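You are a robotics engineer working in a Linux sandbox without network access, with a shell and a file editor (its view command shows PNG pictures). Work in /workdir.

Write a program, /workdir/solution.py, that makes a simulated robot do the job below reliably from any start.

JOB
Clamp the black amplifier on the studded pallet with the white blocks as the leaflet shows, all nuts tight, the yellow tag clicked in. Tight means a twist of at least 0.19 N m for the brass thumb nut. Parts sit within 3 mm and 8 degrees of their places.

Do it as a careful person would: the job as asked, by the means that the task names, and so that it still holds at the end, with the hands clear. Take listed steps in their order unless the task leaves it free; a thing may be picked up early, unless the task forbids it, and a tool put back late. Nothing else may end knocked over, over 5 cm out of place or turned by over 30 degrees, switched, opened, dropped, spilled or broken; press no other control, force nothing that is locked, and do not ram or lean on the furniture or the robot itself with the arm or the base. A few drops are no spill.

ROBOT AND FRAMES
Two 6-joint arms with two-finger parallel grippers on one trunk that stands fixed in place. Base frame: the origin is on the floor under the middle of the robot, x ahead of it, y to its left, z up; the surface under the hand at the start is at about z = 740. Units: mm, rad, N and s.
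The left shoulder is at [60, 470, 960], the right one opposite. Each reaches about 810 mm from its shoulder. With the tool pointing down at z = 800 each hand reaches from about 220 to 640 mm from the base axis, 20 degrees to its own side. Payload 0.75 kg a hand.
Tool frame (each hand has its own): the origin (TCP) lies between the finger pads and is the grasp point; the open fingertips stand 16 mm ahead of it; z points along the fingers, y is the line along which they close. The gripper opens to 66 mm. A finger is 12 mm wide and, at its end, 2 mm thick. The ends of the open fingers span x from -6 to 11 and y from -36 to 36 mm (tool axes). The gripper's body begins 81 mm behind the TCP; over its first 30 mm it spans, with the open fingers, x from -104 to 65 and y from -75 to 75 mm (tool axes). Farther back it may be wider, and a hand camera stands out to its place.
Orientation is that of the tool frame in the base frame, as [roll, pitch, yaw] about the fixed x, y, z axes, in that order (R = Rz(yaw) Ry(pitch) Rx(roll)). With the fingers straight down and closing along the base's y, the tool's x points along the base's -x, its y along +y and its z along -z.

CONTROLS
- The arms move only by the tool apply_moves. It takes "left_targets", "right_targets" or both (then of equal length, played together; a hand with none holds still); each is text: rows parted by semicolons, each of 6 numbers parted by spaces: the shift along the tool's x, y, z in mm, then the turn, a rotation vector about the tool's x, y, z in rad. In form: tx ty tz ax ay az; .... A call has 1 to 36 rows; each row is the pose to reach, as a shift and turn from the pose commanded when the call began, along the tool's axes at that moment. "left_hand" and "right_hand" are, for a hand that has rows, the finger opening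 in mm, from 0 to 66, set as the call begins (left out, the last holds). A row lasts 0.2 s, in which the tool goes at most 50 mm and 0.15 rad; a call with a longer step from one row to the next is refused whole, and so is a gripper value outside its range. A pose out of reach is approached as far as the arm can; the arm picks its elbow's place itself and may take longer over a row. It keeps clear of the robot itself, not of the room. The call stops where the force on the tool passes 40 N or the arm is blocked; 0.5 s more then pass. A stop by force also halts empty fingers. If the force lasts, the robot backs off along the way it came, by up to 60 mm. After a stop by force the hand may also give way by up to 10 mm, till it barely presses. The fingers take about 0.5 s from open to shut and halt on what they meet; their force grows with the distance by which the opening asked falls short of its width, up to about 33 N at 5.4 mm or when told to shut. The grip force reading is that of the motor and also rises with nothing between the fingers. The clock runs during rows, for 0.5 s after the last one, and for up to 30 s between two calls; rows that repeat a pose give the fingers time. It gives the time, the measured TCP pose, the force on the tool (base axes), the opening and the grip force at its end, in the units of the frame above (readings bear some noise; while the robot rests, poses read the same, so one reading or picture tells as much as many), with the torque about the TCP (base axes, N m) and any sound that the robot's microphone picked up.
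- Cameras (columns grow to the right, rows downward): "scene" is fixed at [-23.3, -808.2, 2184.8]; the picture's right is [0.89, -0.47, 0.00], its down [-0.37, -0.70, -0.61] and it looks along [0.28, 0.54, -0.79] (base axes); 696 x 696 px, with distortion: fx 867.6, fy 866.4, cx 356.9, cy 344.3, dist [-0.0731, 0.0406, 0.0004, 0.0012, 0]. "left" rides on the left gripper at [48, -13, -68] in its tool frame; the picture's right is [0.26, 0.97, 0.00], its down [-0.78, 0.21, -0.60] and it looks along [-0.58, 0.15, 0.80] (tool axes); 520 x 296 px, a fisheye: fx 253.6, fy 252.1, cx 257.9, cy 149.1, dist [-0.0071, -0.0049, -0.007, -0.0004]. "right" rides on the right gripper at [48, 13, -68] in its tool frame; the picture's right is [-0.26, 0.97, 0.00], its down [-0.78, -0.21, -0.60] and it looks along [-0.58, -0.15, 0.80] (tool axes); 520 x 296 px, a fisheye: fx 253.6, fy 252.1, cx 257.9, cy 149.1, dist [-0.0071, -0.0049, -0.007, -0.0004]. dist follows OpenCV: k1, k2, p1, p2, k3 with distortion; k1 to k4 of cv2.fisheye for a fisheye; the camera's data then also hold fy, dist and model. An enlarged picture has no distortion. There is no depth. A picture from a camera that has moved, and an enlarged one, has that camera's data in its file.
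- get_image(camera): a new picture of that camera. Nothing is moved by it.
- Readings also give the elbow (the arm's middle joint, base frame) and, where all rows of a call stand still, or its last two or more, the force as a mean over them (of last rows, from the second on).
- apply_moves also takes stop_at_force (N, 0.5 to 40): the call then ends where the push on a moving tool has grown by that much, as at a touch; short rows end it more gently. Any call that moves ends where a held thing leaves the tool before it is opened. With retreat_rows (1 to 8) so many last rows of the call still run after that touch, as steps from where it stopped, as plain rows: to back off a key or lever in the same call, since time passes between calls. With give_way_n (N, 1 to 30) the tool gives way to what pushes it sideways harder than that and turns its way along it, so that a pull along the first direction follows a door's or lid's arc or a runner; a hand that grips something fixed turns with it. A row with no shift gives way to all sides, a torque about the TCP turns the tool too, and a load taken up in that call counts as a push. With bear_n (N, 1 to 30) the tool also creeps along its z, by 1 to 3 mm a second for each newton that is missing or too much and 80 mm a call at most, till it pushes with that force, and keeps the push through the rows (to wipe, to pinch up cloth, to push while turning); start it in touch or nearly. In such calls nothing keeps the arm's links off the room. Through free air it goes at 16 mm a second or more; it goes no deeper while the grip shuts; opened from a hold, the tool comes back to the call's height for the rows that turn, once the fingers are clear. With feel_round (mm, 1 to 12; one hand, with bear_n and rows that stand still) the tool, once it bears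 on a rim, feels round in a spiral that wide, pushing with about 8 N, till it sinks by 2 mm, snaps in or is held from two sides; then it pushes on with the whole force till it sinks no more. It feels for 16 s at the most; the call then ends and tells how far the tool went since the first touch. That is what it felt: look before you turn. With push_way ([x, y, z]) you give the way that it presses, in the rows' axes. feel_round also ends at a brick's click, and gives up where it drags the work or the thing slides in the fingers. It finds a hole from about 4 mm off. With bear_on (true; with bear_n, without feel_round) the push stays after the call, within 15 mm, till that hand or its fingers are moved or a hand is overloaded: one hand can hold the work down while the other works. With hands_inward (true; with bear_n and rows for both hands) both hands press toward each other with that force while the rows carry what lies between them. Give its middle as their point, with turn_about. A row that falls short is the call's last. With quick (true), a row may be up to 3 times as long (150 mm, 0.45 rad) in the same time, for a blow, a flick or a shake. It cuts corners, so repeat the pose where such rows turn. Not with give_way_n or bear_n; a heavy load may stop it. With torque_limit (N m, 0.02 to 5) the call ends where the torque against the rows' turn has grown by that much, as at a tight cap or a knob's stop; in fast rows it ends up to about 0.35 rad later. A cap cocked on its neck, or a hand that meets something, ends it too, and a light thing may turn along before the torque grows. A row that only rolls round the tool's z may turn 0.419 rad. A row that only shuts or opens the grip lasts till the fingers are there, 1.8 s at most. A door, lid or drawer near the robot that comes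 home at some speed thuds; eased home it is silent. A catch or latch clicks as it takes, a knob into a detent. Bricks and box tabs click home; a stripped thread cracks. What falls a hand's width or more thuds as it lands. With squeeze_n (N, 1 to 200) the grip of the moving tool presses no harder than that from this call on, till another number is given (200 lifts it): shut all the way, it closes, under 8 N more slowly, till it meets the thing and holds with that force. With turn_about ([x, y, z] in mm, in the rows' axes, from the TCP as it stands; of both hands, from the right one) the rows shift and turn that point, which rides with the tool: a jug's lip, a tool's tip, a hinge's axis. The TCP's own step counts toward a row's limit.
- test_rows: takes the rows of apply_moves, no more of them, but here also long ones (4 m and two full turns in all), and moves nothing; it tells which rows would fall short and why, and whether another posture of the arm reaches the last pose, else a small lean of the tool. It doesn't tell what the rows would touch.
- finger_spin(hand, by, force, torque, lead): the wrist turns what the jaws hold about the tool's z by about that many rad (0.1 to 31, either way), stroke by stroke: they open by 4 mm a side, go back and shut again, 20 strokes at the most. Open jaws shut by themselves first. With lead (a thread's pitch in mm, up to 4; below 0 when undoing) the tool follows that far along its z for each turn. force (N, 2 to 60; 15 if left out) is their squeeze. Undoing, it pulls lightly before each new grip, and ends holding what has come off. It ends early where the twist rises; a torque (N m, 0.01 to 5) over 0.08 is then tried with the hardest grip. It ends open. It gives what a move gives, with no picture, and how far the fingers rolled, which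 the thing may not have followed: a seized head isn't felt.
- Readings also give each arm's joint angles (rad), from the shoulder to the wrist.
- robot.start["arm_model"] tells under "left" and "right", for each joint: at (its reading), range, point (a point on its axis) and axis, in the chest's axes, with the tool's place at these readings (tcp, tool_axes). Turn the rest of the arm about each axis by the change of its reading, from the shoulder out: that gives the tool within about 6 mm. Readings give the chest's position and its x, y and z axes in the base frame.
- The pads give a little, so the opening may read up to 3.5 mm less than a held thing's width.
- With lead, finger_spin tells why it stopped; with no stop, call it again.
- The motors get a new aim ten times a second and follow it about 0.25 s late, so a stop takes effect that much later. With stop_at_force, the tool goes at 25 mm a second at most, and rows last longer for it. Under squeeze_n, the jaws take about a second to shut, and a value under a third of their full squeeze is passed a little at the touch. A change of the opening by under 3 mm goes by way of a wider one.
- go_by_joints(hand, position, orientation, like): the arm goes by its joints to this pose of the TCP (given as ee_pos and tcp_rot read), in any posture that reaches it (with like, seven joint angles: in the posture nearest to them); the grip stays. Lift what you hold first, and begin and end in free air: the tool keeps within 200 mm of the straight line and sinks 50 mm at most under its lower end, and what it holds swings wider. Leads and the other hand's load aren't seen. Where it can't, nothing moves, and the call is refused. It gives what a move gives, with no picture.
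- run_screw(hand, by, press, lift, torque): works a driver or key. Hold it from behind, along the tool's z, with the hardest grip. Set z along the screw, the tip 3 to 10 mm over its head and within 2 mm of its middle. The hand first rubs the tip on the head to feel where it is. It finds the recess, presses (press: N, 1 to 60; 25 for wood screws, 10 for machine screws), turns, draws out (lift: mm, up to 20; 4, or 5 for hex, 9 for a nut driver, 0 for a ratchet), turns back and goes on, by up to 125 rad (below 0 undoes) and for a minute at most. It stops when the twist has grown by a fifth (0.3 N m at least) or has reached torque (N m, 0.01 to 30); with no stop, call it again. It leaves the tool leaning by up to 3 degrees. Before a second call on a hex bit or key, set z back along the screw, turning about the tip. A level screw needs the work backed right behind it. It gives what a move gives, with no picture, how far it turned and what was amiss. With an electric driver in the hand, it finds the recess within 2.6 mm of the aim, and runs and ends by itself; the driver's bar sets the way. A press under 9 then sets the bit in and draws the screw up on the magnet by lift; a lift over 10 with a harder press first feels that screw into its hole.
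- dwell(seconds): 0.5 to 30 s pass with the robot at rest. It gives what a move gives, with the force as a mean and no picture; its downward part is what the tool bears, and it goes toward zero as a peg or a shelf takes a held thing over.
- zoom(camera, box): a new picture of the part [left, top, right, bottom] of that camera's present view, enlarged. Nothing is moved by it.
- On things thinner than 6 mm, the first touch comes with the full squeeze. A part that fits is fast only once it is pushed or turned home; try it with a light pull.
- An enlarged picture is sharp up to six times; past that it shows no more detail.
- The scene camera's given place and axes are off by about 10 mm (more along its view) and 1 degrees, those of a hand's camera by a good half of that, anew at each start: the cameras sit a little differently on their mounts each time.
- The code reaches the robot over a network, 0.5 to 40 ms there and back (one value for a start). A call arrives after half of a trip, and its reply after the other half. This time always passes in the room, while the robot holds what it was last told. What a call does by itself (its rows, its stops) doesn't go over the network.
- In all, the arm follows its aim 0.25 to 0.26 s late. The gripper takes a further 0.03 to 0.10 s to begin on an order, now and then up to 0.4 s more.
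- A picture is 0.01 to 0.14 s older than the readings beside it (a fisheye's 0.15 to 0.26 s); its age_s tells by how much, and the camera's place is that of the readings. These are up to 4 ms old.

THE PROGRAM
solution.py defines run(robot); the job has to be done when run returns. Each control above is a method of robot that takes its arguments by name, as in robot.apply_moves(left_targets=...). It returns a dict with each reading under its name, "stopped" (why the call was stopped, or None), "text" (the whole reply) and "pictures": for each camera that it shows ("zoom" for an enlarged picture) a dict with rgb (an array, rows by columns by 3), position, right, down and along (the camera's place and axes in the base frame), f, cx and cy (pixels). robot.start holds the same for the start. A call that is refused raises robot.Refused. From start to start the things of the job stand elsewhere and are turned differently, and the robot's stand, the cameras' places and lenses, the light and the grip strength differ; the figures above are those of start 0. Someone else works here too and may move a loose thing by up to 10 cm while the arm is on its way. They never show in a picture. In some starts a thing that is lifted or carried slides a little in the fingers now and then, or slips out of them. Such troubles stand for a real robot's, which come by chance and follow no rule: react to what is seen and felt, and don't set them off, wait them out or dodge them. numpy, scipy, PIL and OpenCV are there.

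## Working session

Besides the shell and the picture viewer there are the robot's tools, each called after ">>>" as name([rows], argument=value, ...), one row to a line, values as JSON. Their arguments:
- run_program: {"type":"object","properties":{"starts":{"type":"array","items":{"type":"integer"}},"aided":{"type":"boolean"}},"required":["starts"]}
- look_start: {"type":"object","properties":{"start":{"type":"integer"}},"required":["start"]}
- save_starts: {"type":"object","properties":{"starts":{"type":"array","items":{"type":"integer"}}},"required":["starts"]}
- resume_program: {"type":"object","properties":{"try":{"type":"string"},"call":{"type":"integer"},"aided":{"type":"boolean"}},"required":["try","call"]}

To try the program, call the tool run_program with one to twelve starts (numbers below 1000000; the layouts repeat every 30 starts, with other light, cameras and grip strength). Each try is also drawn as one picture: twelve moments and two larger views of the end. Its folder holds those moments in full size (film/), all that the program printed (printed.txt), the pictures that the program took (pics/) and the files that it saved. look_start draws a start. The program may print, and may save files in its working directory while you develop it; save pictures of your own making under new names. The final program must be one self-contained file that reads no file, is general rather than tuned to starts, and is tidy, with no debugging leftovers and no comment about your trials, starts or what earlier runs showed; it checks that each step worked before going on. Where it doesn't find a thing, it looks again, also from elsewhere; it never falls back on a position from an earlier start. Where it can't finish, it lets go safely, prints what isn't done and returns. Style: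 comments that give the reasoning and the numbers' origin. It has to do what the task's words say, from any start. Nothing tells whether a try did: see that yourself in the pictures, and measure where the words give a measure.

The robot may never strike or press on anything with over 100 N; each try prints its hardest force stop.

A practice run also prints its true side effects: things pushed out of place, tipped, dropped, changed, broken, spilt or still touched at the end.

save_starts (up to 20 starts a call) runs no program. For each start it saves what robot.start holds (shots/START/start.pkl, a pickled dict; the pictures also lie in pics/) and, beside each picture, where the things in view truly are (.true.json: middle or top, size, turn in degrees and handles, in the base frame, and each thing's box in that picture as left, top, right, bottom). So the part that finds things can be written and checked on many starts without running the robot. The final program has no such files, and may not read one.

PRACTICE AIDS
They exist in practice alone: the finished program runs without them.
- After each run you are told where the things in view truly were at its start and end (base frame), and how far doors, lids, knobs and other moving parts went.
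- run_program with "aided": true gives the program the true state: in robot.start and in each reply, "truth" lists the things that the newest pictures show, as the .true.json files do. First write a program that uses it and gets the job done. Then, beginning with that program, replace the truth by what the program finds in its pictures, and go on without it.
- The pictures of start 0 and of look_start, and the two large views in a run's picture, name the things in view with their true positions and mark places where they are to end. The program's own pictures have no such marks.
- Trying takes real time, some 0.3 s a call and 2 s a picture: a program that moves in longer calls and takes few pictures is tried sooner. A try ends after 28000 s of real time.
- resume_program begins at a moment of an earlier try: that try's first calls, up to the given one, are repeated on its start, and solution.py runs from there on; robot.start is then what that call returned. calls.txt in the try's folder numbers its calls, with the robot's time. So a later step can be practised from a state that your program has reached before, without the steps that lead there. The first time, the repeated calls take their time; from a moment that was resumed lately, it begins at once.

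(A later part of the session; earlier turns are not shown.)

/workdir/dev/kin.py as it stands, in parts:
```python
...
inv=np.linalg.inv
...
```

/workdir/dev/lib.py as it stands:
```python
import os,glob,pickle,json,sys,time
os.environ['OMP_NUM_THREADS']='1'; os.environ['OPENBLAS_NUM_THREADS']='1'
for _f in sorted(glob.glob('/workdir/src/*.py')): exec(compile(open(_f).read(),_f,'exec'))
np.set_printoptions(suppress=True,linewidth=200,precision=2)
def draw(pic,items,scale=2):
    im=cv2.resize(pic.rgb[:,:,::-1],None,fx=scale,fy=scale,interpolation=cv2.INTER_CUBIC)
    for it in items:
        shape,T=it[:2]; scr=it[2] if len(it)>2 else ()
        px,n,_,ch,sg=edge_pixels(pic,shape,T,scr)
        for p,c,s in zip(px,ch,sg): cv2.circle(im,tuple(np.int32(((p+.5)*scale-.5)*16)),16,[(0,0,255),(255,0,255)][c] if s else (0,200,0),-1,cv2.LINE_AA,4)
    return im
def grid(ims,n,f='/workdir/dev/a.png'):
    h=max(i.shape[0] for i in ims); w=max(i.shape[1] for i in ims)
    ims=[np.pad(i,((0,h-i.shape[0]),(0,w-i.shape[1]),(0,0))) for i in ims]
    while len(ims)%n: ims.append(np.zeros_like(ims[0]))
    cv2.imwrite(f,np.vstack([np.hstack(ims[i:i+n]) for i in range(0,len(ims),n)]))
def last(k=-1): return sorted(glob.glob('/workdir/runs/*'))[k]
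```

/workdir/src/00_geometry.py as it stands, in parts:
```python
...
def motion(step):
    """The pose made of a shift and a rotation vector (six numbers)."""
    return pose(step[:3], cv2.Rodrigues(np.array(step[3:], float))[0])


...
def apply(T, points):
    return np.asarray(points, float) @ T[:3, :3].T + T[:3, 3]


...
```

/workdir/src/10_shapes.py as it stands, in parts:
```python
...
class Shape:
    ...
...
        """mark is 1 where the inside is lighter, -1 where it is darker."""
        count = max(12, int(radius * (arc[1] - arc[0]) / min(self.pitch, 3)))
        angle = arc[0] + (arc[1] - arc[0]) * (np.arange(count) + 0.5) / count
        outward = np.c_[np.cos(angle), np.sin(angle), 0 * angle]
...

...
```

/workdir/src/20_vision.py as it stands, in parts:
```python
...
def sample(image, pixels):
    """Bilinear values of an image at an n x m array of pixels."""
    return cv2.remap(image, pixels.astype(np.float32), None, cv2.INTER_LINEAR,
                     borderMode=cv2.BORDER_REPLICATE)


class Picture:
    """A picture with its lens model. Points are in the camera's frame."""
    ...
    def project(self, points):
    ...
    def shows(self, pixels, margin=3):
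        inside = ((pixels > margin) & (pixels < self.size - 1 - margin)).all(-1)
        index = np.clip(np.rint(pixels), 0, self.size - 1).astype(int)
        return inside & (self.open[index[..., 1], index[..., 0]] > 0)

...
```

View /workdir/dev/a.png

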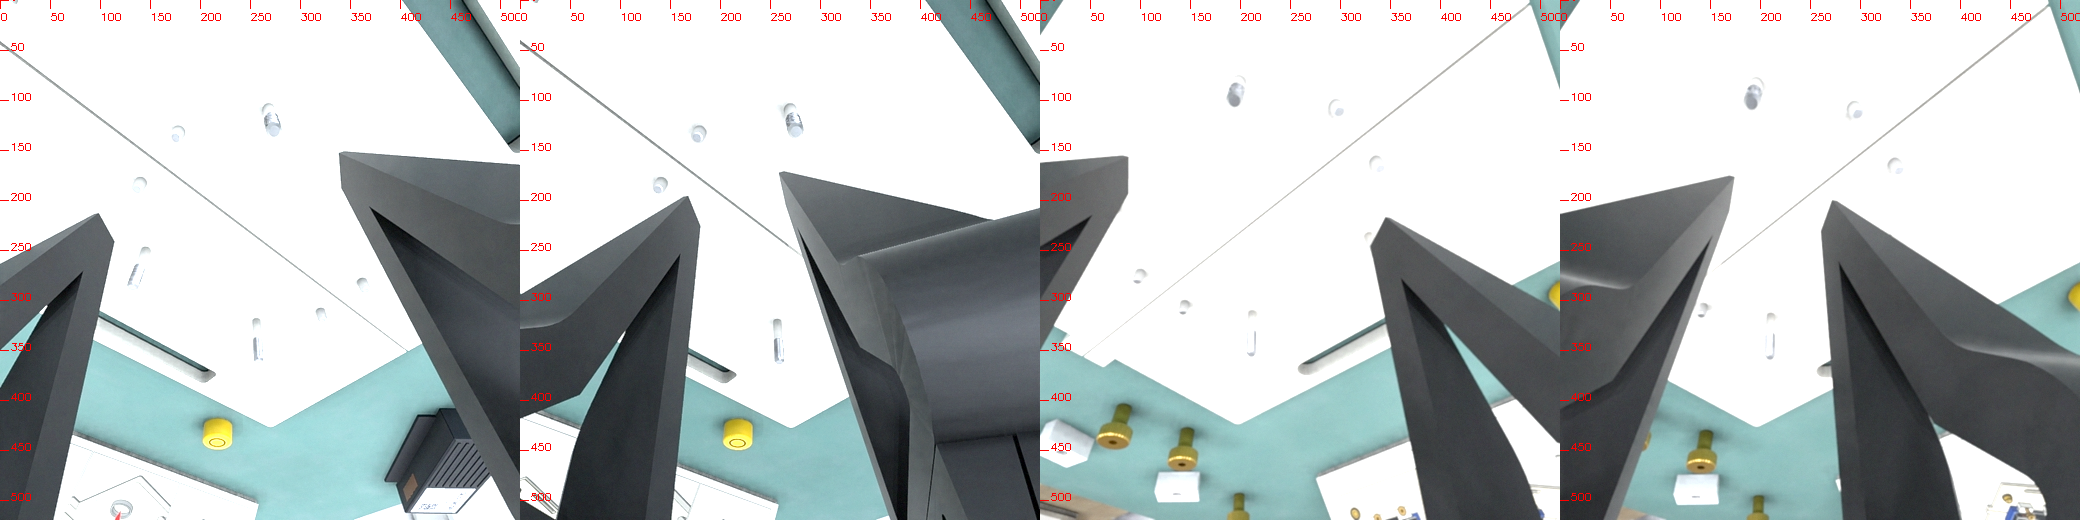

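```bash
cd /workdir/dev; cat > t5.py <<'E'
from lib import *
from scipy.optimize import least_squares
O=pickle.load(open('t1.pkl','rb'))
M0={'right':motion([46.9882, 12.9773, -66.9668, -0.4488, -0.5825, 1.7584]),'left':motion([47.8768, -12.1741, -68.3068, -0.5443, -0.418, 1.2638])}
E0={'right':np.array([-1.12,2.53,-4.4,-0.39*DEG,-0.1*DEG,-0.2*DEG]),'left':np.array([-1.6,3.92,2.6,-0.53*DEG,0.18*DEG,0.2*DEG])}
D=[(o['arm'],o['w'],Picture(o['pic'])) for o in O if o['tag']=='finger' and o['w']>20]
names='xa xb g t ka kb ky gk'.split(); x0=np.array([7,-5,0,2,.35,.3,.35,0])
def lines(x,w):
    xa,xb,g,t,ka,kb,ky,gk=x[:8]; out=[]
    for s in (1,-1):
        y=s*(w/2+g)
        out+=[((xa-1.5,y,16),(xb+1.5,y,16)),((xb-kb*2,y+s*gk*2,14),(xb-kb*45,y+s*gk*45,-29)),((xa+ka*2,y+s*(t+ky*2),14),(xa+ka*30,y+s*(t+ky*30),-14)),((xa+ka*4,y+s*gk*4,12),(xa+ka*30,y+s*gk*30,-14))]
    return np.concatenate([np.linspace(a,b,14) for a,b in out])
def mount(x,arm):
    d=x[8:14] if arm=='right' else x[14:20]
    return motion(E0[arm]+d*[1,1,1,DEG,DEG,DEG])@M0[arm]
# corner start values
pts={('right',66):[(98,213),(114,241),(340,152),(342,187)],('right',25):[(167,196),(180,225),(260,172),(264,205)],('left',66):[(88,157),(88,194),(345,217),(331,247)],('left',25):[(174,177),(170,208),(273,201),(262,231)]}
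def r0(x):
    r=[]
    for arm,w,p in D:
        k=(arm,int(round(w)))
        if k in pts:
            y=w/2+x[2]; P=np.array([(x[0],-y,16),(x[1],-y,16),(x[0],y,16),(x[1],y,16)])
            r.append((p.project(apply(inv(mount(x,arm)),P))-pts[k]).ravel())
    return np.r_[np.concatenate(r),x[8:]*np.tile([5,5,1,10,10,10],2),(x[2:8]-x0[2:8])*.1]
s=least_squares(r0,np.r_[x0,np.zeros(12)]); x=s.x; print(x,abs(s.fun).max())
for rad in (40,25,15,8,4,2):
    obs=[]
    for arm,w,p in D:
        px=p.project(apply(inv(mount(x,arm)),lines(x,w))).reshape(8,14,2); t=px[:,-1]-px[:,0]; n=np.repeat(t[:,::-1]*[1,-1]/norm(t,axis=1)[:,None],14,0); px=px.reshape(-1,2)
        off=np.arange(-rad,rad+.1,.25); pr=sample(p.channels,px[:,None]+off[:,None]*n[:,None])[...,0]; g=abs(np.gradient(pr,axis=1)); i=g.argmax(1)
        ok=p.shows(px)&(g.max(1)>.25)&(np.repeat(np.arange(8)%4,14)!=3); obs.append((px+off[i][:,None]*n,n,ok))
    def r1(x):
        return np.r_[np.concatenate([((p.project(apply(inv(mount(x,arm)),lines(x,w)))-a)*n).sum(1)[ok] for (arm,w,p),(a,n,ok) in zip(D,obs)]),x[8:]*np.tile([5,5,1,10,10,10],2),r0(x)[:32]*.5]
    s=least_squares(r1,x,loss='cauchy',f_scale=rad/4); x=s.x
print(dict(zip(names,x.round(3).tolist())),x[8:],np.median(abs(s.fun)))
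ims=[]
for arm,w,p in D[::3]:
    im=np.uint8(np.clip(255*(p.rgb[:,:,::-1]/120.)**.8,0,255)).copy()
    for u in p.project(apply(inv(mount(x,arm)),lines(x,w))): cv2.circle(im,tuple(np.int32(u*16)),20,(0,0,255),-1,cv2.LINE_AA,4)
    ims.append(im)
grid(ims,3)
E
python3 t5.py
```

```text
[ 7.92 -1.73  0.27  2.    0.35  0.3   0.35 -0.   -0.04 -0.37  0.32  0.02 -0.    0.05  0.04 -0.41 -0.31  0.03  0.    0.  ] 2.4539079523915177
{'xa': 7.935, 'xb': -1.876, 'g': 0.109, 't': 2.059, 'ka': 0.202, 'kb': 0.355, 'ky': 0.437, 'gk': 0.098} [ 0.   -0.34  0.18  0.   -0.01  0.2  -0.   -0.33 -0.18 -0.03  0.01  0.17] 0.21180082242135015
```

View /workdir/dev/a.png

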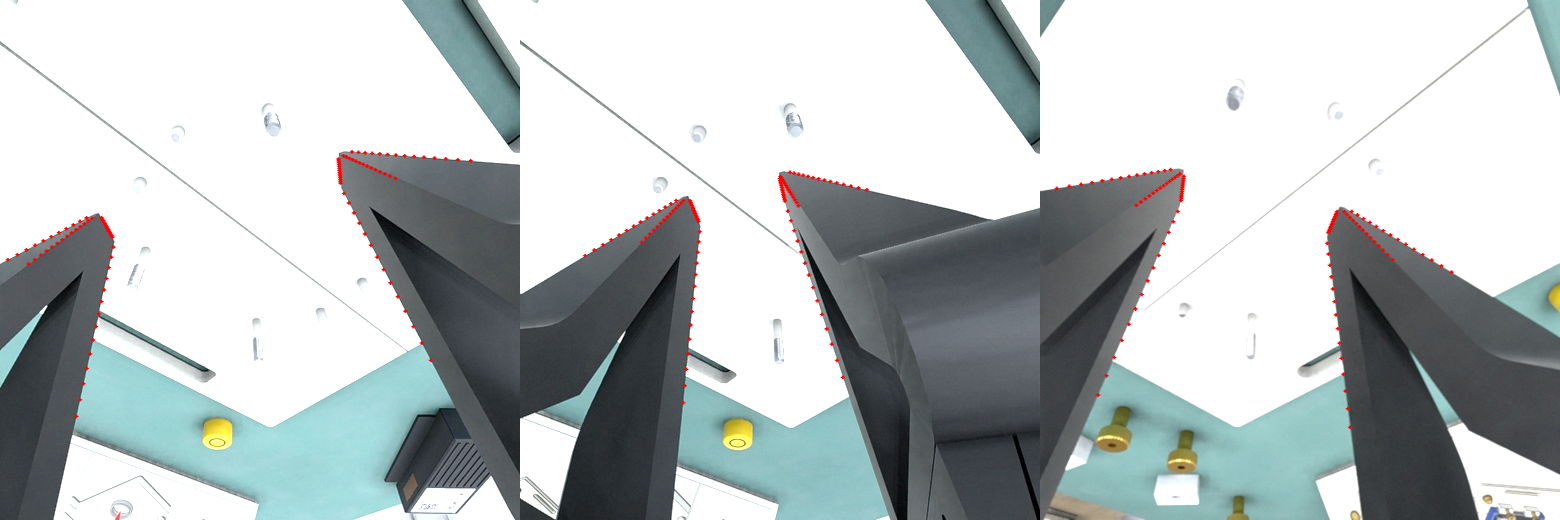

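```bash
cd /workdir && ls && ls src dev runs && cat src/00_geometry.py
```

```text
dev
pics
runs
shots
solution.py
src
start0
dev:
a.png
b.png
basic.py
cad.py
cad_amplifier.png
cad_block.png
cad_nut.png
cad_pallet.py
cad_parts.py
cad_rest.png
cad_tag.png
kin.py
leaf.png
lib.py
m0.png
m12.png
m24.png
mont.py
pal.pkl
rect.py
showlog.py
t1.pkl
t1.py
t2.py
t3.py
t4.py
t5.py

runs:
002_start1
004_start24
005_start4
005_start9
006_start3
007_start18
007_start20
007_start24
008_start3
009_start2

src:
00_geometry.py
10_shapes.py
20_vision.py
import itertools

import cv2
import numpy as np
from numpy.linalg import inv, norm
from scipy.spatial.transform import Rotation

# ---------------------------------------------------------------------------
# Rigid motions. Poses are 4 x 4 matrices; lengths are in mm, angles in rad.
# ---------------------------------------------------------------------------

DEG = np.pi / 180


def pose(position=(0, 0, 0), rotation=np.eye(3)):
    T = np.eye(4)
    T[:3, :3], T[:3, 3] = rotation, position
    return T


def rot_x(a):
    c, s = np.cos(a), np.sin(a)
    return np.array([[1, 0, 0], [0, c, -s], [0, s, c]])


def rot_y(a):
    c, s = np.cos(a), np.sin(a)
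    return np.array([[c, 0, s], [0, 1, 0], [-s, 0, c]])


def rot_z(a):
    c, s = np.cos(a), np.sin(a)
    return np.array([[c, -s, 0], [s, c, 0], [0, 0, 1]])


def flat(x, y, z, yaw=0.0):
    """The pose of something that stands level."""
    return pose((x, y, z), rot_z(yaw))


def yaw_of(T):
    return np.arctan2(T[1, 0], T[0, 0])


def tilt_of(T):
    return np.arccos(np.clip(T[2, 2], -1, 1))


def wrap(a):
    return (a + np.pi) % (2 * np.pi) - np.pi


def motion(step):
    """The pose made of a shift and a rotation vector (six numbers)."""
    return pose(step[:3], cv2.Rodrigues(np.array(step[3:], float))[0])


def step_of(T):
    """The inverse of motion()."""
    return np.r_[T[:3, 3], Rotation.from_matrix(T[:3, :3]).as_rotvec()]


def apply(T, points):
    return np.asarray(points, float) @ T[:3, :3].T + T[:3, 3]


def shifted(T, shift):
    """T moved along the axes of the frame that it is given in."""
    return pose(T[:3, 3] + shift, T[:3, :3])


def lifted(T, height):
    return shifted(T, (0, 0, height))


def adjoint(T):
    """Carries a small step from the frame T to the frame that T is given in."""
    R, p = T[:3, :3], T[:3, 3]
    return np.block([[R, np.cross(p, R.T).T], [np.zeros((3, 3)), R]])


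def spread(mm, degrees):
    """Covariance of a step from its standard deviations (one or three each)."""
    return np.diag(np.r_[np.ones(3) * mm, np.ones(3) * DEG * degrees] ** 2)


def carried(T, covariance):
    A = adjoint(T)
    return A @ covariance @ A.T
```

```bash
cd /workdir && cat src/10_shapes.py src/20_vision.py
```

```text
# ---------------------------------------------------------------------------
# Shapes: solids for sight lines and clearance, and edges for pose fitting.
# ---------------------------------------------------------------------------

LIGHT, YELLOW = 0, 1        # the two picture channels in which edges are sought
UP = np.array([0.0, 0.0, 1.0])


class Shape:
    """A union of boxes and upright cylinders, with marks on their top faces.

    outline is (channel, sign): how the thing differs from what lies behind it.
    """

    def __init__(self, boxes=(), cylinders=(), outline=(LIGHT, 1), pitch=2.0):
        self.boxes = np.array(boxes, float).reshape(-1, 2, 3)           # low, high corner
        self.cylinders = np.array(cylinders, float).reshape(-1, 5)      # x, y, r, low z, high z
        self.outline, self.pitch = outline, pitch
        # A row: point, the normals of the two faces that meet there, mark, outline sign.
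        self.samples = np.zeros((0, 11))
        self.sides = []

    def _add(self, points, first, second, mark, sign=None):
        rows = np.full((len(points), 11), float(self.outline[1] if sign is None else sign))
        rows[:, :3], rows[:, 3:6], rows[:, 6:9], rows[:, 9] = points, first, second, mark
        if not mark:
            # Where two solids join flush there is no edge to be seen.
            aside = 0.3 * (rows[:, 3:6] - rows[:, 6:9])
            rows = rows[(self.distance(points + aside) > 0.1) & (self.distance(points - aside) > 0.1)]
        self.samples = np.vstack([self.samples, rows])

    def line(self, a, b, first, second, mark=0):
        a, b = np.array(a, float), np.array(b, float)
        count = max(2, int(norm(b - a) / self.pitch))
        self._add(a + np.outer((np.arange(count) + 0.5) / count, b - a), first, second, mark)

    def circle(self, centre, radius, face=UP, mark=0, sign=None, arc=(0, 2 * np.pi)):
        """mark is 1 where the inside is lighter, -1 where it is darker."""
        count = max(12, int(radius * (arc[1] - arc[0]) / min(self.pitch, 3)))
        angle = arc[0] + (arc[1] - arc[0]) * (np.arange(count) + 0.5) / count
        outward = np.c_[np.cos(angle), np.sin(angle), 0 * angle]
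        self._add(np.array(centre) + radius * outward, face, outward, mark, sign)

    def rectangle(self, x0, x1, y0, y1, z, mark, sides=(0, 1, 2, 3)):
        corners = [(x0, y0, z), (x1, y0, z), (x1, y1, z), (x0, y1, z), (x0, y0, z)]
        outward = [(0, -1, 0), (1, 0, 0), (0, 1, 0), (-1, 0, 0)]
        for i in sides:
            self.line(corners[i], corners[i + 1], UP, outward[i], mark)

    def box_edges(self, box, top_only=False):
        axes = np.eye(3)
        for (i, j, k), (s, t) in itertools.product([(2, 0, 1), (2, 1, 0), (0, 1, 2)],
                                                   itertools.product((0, 1), repeat=2)):
            if top_only and (i != 2 or s == 0):
                continue
            a = np.zeros(3)
            a[i], a[j], a[k] = box[s][i], box[t][j], box[0][k] + 0.8     # corners are rounded
            b = a.copy()
            b[k] = box[1][k] - 0.8
            self.line(a, b, axes[i] * (2 * s - 1), axes[j] * (2 * t - 1))

    def distance(self, points):
        """Signed distance of the points from the nearest solid."""
        points = np.asarray(points, float)
        best = np.full(points.shape[:-1], 1e6)
        for low, high in self.boxes:
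            d = np.maximum(low - points, points - high)
            best = np.minimum(best, norm(np.maximum(d, 0), axis=-1) + np.minimum(d.max(-1), 0))
        for x, y, r, low, high in self.cylinders:
            a = np.hypot(points[..., 0] - x, points[..., 1] - y) - r
            b = np.maximum(low - points[..., 2], points[..., 2] - high)
            best = np.minimum(best, np.hypot(np.maximum(a, 0), np.maximum(b, 0))
                              + np.minimum(np.maximum(a, b), 0))
        return best

    def hides(self, points, eye, grow=-0.15):
        """Which of the points lie behind a solid (grown by so much) as seen from eye."""
        ray = eye - points
        ray[abs(ray) < 1e-9] = 1e-9
        hidden = np.zeros(len(points), bool)
        for low, high in self.boxes:
            a, b = (low - grow - points) / ray, (high + grow - points) / ray
            hidden |= np.maximum(np.minimum(a, b).max(1), 0) < np.minimum(np.maximum(a, b).min(1), 1)
        length2 = (ray[:, :2] ** 2).sum(1)
        for x, y, r, low, high in self.cylinders:
            off = points[:, :2] - (x, y)
            middle = -(off * ray[:, :2]).sum(1) / length2
            half = np.sqrt(np.maximum(middle ** 2 - ((off ** 2).sum(1) - (r + grow) ** 2) / length2, 0))
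            a, b = (low - grow - points[:, 2]) / ray[:, 2], (high + grow - points[:, 2]) / ray[:, 2]
            hidden |= (np.maximum(np.maximum(middle - half, np.minimum(a, b)), 0)
                       < np.minimum(np.minimum(middle + half, np.maximum(a, b)), 1))
        return hidden

    def edges(self, eye):
        """Visible edge points: point, tangent, way to the telling side, channel, sign."""
        point, first, second, signs = np.split(self.samples, [3, 6, 9], axis=1)
        mark, sign = signs.T
        view = eye - point
        view /= norm(view, axis=1)[:, None]
        facing1, facing2 = (first * view).sum(1), (second * view).sum(1)
        front1, front2 = facing1 > 0, facing2 > 0
        crease = front1 & front2
        # Light falls from above, so a top face is the lighter one at a crease.
        keep = np.where(mark != 0, facing1 > 0.15,
                        np.where(crease, (first[:, 2] > 0.5) & (np.minimum(facing1, facing2) > 0.1),
                                 front1 | front2))
        inward = np.where(front1[:, None], -second, -first)
        channel = np.where((mark != 0) | crease, LIGHT, self.outline[0])
        sign = np.where(mark != 0, mark, np.where(crease, 1, sign))
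        rows = [np.c_[point, np.cross(first, second), inward, channel, sign][keep]]
        for x, y, r, low, high, side_channel, side_sign in self.sides:
            towards = eye[:2] - (x, y)
            heights = np.linspace(low, high, max(3, int((high - low) / min(self.pitch, 2))))
            for s in (1, -1):
                a = np.arctan2(towards[1], towards[0]) + s * np.arccos(min(1, r / norm(towards)))
                row = [x + r * np.cos(a), y + r * np.sin(a), 0, 0, 0, 1, -np.cos(a), -np.sin(a), 0,
                       side_channel, side_sign]
                rows.append(np.tile(row, (len(heights), 1)))
                rows[-1][:, 2] = heights
        rows = np.vstack(rows)
        return rows[~self.hides(rows[:, :3], eye)]


# All sizes below were measured in enlarged pictures of the things. A part's frame
# lies in the middle of its underside; the pallet's lies in the middle of its top
# face, with x towards its tab.

PLATE = 12.0                                    # the pallet's top above the table
STUDS = [(x, y) for x in (42.0, -42.0) for y in (49.3, -49.3)]
STUD_TOP, PIN_TOP, RING_TOP = 32.0, 8.0, 6.0
PINS = [(x, y) for x in (66.0, -66.0) for y in (16.0, -16.0)]
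RING = (108.0, -78.0)
BLOCK_HOLE, BLOCK_TOP, NUT_TOP, TAG_TOP = -5.45, 17.6, 29.0, 16.0
REST_SEAT, AMP_TOP = 9.0, 26.8


def pallet_shape():
    shape = Shape([[(-140, -137, -PLATE), (140, 137, 0)], [(139, -13.8, -PLATE), (153.5, 18.1, 0)]],
                  [(x, y, 3, 0, STUD_TOP) for x, y in STUDS] + [(x, y, 3, 0, PIN_TOP) for x, y in PINS]
                  + [(*RING, 17, 0, RING_TOP)], pitch=5.0)
    for box in shape.boxes:
        shape.box_edges(box, top_only=True)
    shape.rectangle(-138, 150, 1.45, 2.95, 0, -1, sides=(0, 2))         # the scribed line
    for y in (117.5, -117.5):                                           # the hand slots
        shape.rectangle(-54, 50, y - 8.9, y + 8.9, 0, -1, sides=(0, 2))
        shape.rectangle(-59, 50, y - 4, y + 4, 0, -1, sides=(3,))
        shape.circle((50, y, 0), 8.9, mark=-1, arc=(-1.5, 1.5))
    shape.circle((*RING, RING_TOP), 17, sign=-1)                        # the ring is grey
    shape.circle((*RING, 0.4), 17, face=-UP, sign=-1)
    shape.sides = [(x, y, 3, 3, STUD_TOP - 2, LIGHT, -1) for x, y in STUDS]
    return shape


def rest_shape():
    shape = Shape([[(-16, -36, 0), (16, 36, 8.8)], [(8, -36, 0), (16, 36, 18.8)],
                   [(-1.8, -36, 0), (16, -28, 18.8)], [(-1.8, 28, 0), (16, 36, 18.8)]],
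                  outline=(YELLOW, -1))
    for box in shape.boxes:
        shape.box_edges(box)
    for y in (16, -16):
        shape.circle((-2, y, 8.8), 3.5, mark=-1)
    return shape


def amplifier_shape():
    shape = Shape([[(-75, -27, 0), (75, 27, AMP_TOP)], [(-63.9, -42.4, 0), (63.9, 42.4, 2.5)]],
                  outline=(LIGHT, -1), pitch=3.0)
    for box in shape.boxes:
        shape.box_edges(box)
    shape.rectangle(13.5, 69.7, -22.6, 22.6, AMP_TOP, 1)                # the label
    return shape


def block_shape():
    shape = Shape([[(-21, -13, 0), (21, 0.9, BLOCK_TOP)], [(-21, -13, 12.5), (21, 13, BLOCK_TOP)]],
                  outline=(LIGHT, 0), pitch=1.5)
    for box in shape.boxes:
        shape.box_edges(box)
    for radius in (3.3, 5.22):                                          # the bore and its sleeve
        shape.circle((0, BLOCK_HOLE, BLOCK_TOP), radius, mark=-1)
    return shape


def nut_shape():
    shape = Shape(cylinders=[(0, 0, 12.4, 19.9, 28.3), (0, 0, 11.6, 20, NUT_TOP), (0, 0, 6.3, 0, 20)],
                  outline=(YELLOW, 1), pitch=1.5)
    shape.circle((0, 0, NUT_TOP), 11.6)
    shape.circle((0, 0, 19.9), 12.4, face=-UP)
    shape.circle((0, 0, 0), 6.3, face=-UP)
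    shape.circle((0, 0, NUT_TOP), 3.3, mark=-1)
    shape.sides = [(0, 0, 12.4, 21, 27.5, YELLOW, 1), (0, 0, 6.3, 1, 19, YELLOW, 1)]
    return shape


def tag_shape():
    shape = Shape(cylinders=[(0, 0, 13, 0.7, 15.3), (0, 0, 12.3, 0, TAG_TOP)], outline=(YELLOW, 1), pitch=1.5)
    shape.circle((0, 0, 15.4), 12.9)
    shape.circle((0, 0, 0.7), 13, face=-UP)
    shape.circle((0, 0, TAG_TOP), 7.5, mark=-1)                         # the printed ring
    shape.circle((0, 0, TAG_TOP), 6.0, mark=1)
    shape.sides = [(0, 0, 13, 2, 14, YELLOW, 1)]
    return shape


# ---------------------------------------------------------------------------
# Pictures, and fitting a shape's edges to them.
# ---------------------------------------------------------------------------

def sample(image, pixels):
    """Bilinear values of an image at an n x m array of pixels."""
    return cv2.remap(image, pixels.astype(np.float32), None, cv2.INTER_LINEAR,
                     borderMode=cv2.BORDER_REPLICATE)


class Picture:
    """A picture with its lens model. Points are in the camera's frame."""

    def __init__(self, data):
        self.rgb = np.asarray(data["rgb"])
        self.size = np.array(self.rgb.shape[1::-1])
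        self.focal = np.array([data["f"], data.get("fy", data["f"])])
        self.centre = np.array([data["cx"], data["cy"]])
        self.lens = data.get("model")
        self.dist = np.array(data.get("dist", ()), float)
        axes = np.array([data["right"], data["down"], data["along"]]).T
        self.pose = pose(data["position"], Rotation.from_matrix(axes).as_matrix())
        # Square roots of the colours: shadows then count less and noise is even.
        r, g, b = np.sqrt(self.rgb.astype(np.float32)).transpose(2, 0, 1)
        self.channels = cv2.GaussianBlur(np.dstack([(r + g + b) / 3, (r + g) / 2 - b]), (0, 0), 0.6)
        # Where the picture shows the room; a fisheye has black corners.
        self.open = np.ones(self.rgb.shape[:2], np.uint8)
        if self.lens == "fisheye":
            rays = self.rays(np.dstack(np.meshgrid(*map(np.arange, self.size))))
            self.open[rays[..., 2] < np.cos(1.0)] = 0
        self._gradients = {}

    def _bend(self, angle):
        return angle * (1 + sum(k * angle ** (2 * i + 2) for i, k in enumerate(self.dist)))

    def _distort(self, xy):
        k1, k2, p1, p2, k3 = self.dist
        x, y = xy[..., 0], xy[..., 1]
        r2 = np.minimum(x * x + y * y, 1)
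        scale = 1 + r2 * (k1 + r2 * (k2 + r2 * k3))
        return np.stack([x * scale + 2 * p1 * x * y + p2 * (r2 + 2 * x * x),
                         y * scale + 2 * p2 * x * y + p1 * (r2 + 2 * y * y)], -1)

    def project(self, points):
        if self.lens == "fisheye":
            radius = norm(points[..., :2], axis=-1) + 1e-9
            angle = np.arctan2(radius, points[..., 2])
            bent = self._bend(np.minimum(angle, 1.3)) + np.maximum(angle - 1.3, 0)
            xy = points[..., :2] * (bent / radius)[..., None]
        else:
            xy = points[..., :2] / np.maximum(points[..., 2:], 1e-3)
            if self.lens:
                xy = self._distort(xy)
        return xy * self.focal + self.centre

    def rays(self, pixels):
        seen = (np.asarray(pixels, float) - self.centre) / self.focal
        if self.lens == "fisheye":
            radius = norm(seen, axis=-1) + 1e-9
            angle = radius.copy()
            for _ in range(4):
                angle += radius - self._bend(np.minimum(angle, 1.3))
            return np.concatenate([seen * (np.sin(angle) / radius)[..., None], np.cos(angle)[..., None]], -1)
        xy = seen.copy()
        for _ in range(4 if self.lens else 0):
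            xy += seen - self._distort(xy)
        rays = np.concatenate([xy, np.ones_like(xy[..., :1])], -1)
        return rays / norm(rays, axis=-1)[..., None]

    def shows(self, pixels, margin=3):
        inside = ((pixels > margin) & (pixels < self.size - 1 - margin)).all(-1)
        index = np.clip(np.rint(pixels), 0, self.size - 1).astype(int)
        return inside & (self.open[index[..., 1], index[..., 0]] > 0)

    def gradients(self, blur):
        """Both channels' slopes along x and y, scaled to the height of a step."""
        if blur not in self._gradients:
            image = cv2.GaussianBlur(self.channels, (0, 0), blur)
            dy, dx = np.gradient(image, axis=(0, 1))
            self._gradients[blur] = np.dstack([dx, dy]) * np.float32(2.5 * np.hypot(blur, 0.9))
        return self._gradients[blur]


class Fit:
    """A shape's pose in the camera's frame, its covariance, and how well it matches."""

    def __init__(self, T, covariance, matched, visible):
        self.T, self.covariance, self.matched, self.visible = T, covariance, matched, visible
        self.share = matched / max(visible, 1)


def edge_pixels(picture, shape, T, screens):
    """The shape's visible edge points: pixel, normal, slope by a step of T, channel, sign.

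    screens are (shape, pose in the camera's frame) of things that may hide it.
    """
    rows = shape.edges(inv(T)[:3, 3])
    points = apply(T, rows[:, :3])
    pixel = picture.project(points)
    keep = picture.shows(pixel) & (points[:, 2] > 10)
    for other, place in screens:
        back = inv(place)
        keep[keep] = ~other.hides(apply(back, points[keep]), back[:3, 3], grow=1.5)
    rows, points, pixel = rows[keep], points[keep], pixel[keep]
    by_shift = np.stack([picture.project(points + 0.01 * T[:3, i]) - pixel for i in range(3)], -1) / 0.01
    slope = np.concatenate([by_shift, np.cross(rows[:, None, :3], by_shift)], -1)
    tangent = np.einsum("nij,nj->ni", by_shift, rows[:, 3:6])
    normal = tangent[:, ::-1] * (1, -1) / (norm(tangent, axis=1)[:, None] + 1e-9)
    normal *= np.sign(np.einsum("ni,nij,nj->n", normal, by_shift, rows[:, 6:9]))[:, None]
    return pixel, normal, slope, rows[:, 9].astype(int), rows[:, 10]


def signed(values, channel, sign):
    """From both channels' slopes (n x m x 2) the one that tells; sign 0 takes any."""
    own = np.where(channel[:, None] == LIGHT, values[..., 0], values[..., 1]) * sign[:, None]
    return np.where(sign[:, None] == 0, np.hypot(values[..., 0], 1.5 * values[..., 1]), own)


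def search(picture, shape, T, covariance, screens=()):
    """Roughly the pose, within the covariance, at which most edges lie on edges.

    Random steps are scored on a blurred picture; the best of them give the
    spread and the blur of the next round.
    """
    random = np.random.default_rng(0)
    for _ in range(7):
        pixel, normal, slope, channel, sign = edge_pixels(picture, shape, T, screens)
        if len(pixel) < 12:
            break
        use = slice(None, None, 1 + len(pixel) // 160)
        pixel, normal, slope, channel, sign = pixel[use], normal[use], slope[use], channel[use], sign[use]
        reach = np.sqrt(np.einsum("ni,nij,jk,nlk,nl->n", normal, slope, covariance, slope, normal,
                                  optimize=True).mean())
        if reach < 1.2:
            break
        steps = random.multivariate_normal(np.zeros(6), covariance, 900, method="eigh")
        steps[0] = 0
        found = sample(picture.gradients(1 if reach < 4 else 2 if reach < 8 else 4),
                       pixel[:, None] + (slope @ steps.T).transpose(0, 2, 1))
        across = found[..., :2] * normal[:, None, :1] + found[..., 2:] * normal[:, None, 1:]
        strength = np.maximum(signed(across, channel, sign), 0)
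        best = steps[np.argsort(-(strength / (strength + 1.5)).sum(0))[:20]]
        middle = best[:4].mean(0)
        covariance = 0.7 * (best - middle).T @ (best - middle) / len(best) + 0.05 * covariance
        T = T @ motion(middle)
    return T


def refine(picture, shape, T, expected, covariance, screens=(), radii=(6, 4, 3, 2)):
    """Least squares on the distances to the nearest fitting edges, with a prior."""
    prior = inv(covariance)
    information, matched, visible = prior, 0, 0
    for radius in radii:
        pixel, normal, slope, channel, sign = edge_pixels(picture, shape, T, screens)
        visible = len(pixel)
        if visible < 12:
            return Fit(T, covariance, 0, visible)
        offsets = np.arange(-radius - 1, radius + 1.1, 0.5)
        profile = sample(picture.channels, pixel[:, None] + offsets[:, None] * normal[:, None])
        rise = signed(profile[:, 2:] - profile[:, :-2], channel, sign)
        before, here, after = rise[:, :-2], rise[:, 1:-1], rise[:, 2:]
        peak = (here >= before) & (here > after) & (here > 0.12)         # the grain stays below this
        place = offsets[2:-2] + 0.25 * (before - after) / np.minimum(before - 2 * here + after, -1e-6)
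        # A weak ripple beside a strong edge comes from the camera's sharpening.
        merit = np.where(peak & (here > 0.25 * here.max(1, keepdims=True)), here / (np.abs(here) + 0.4), 0)
        along = np.einsum("ni,nij->nj", normal, slope)
        off_prior, step, rows = step_of(inv(expected) @ T), np.zeros(6), np.arange(visible)
        for scale in (0.5 * radius, 0.35 * radius, 0.25 * radius):
            miss = place - (along @ step)[:, None]
            weight = merit / (1 + (miss / scale) ** 2) ** 2
            best = weight.argmax(1)
            # Neighbouring points err together, so each is trusted to 1 px only.
            weight = weight[rows, best]
            information = prior + (along.T * weight) @ along
            step = np.linalg.solve(information, along.T @ (weight * place[rows, best]) - prior @ off_prior)
        matched = int(((abs(miss[rows, best]) < 1.0) & (weight > 0)).sum())
        T = T @ motion(step)
    return Fit(T, inv(information), matched, visible)


def locate(picture, shape, expected, covariance, screens=()):
    """Fit the shape near where it is expected; the covariance is in its own frame."""
    fit = refine(picture, shape, search(picture, shape, expected, covariance, screens),
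                 expected, covariance, screens)
    other = refine(picture, shape, expected, expected, covariance, screens)
    return fit if fit.share > other.share else other
```

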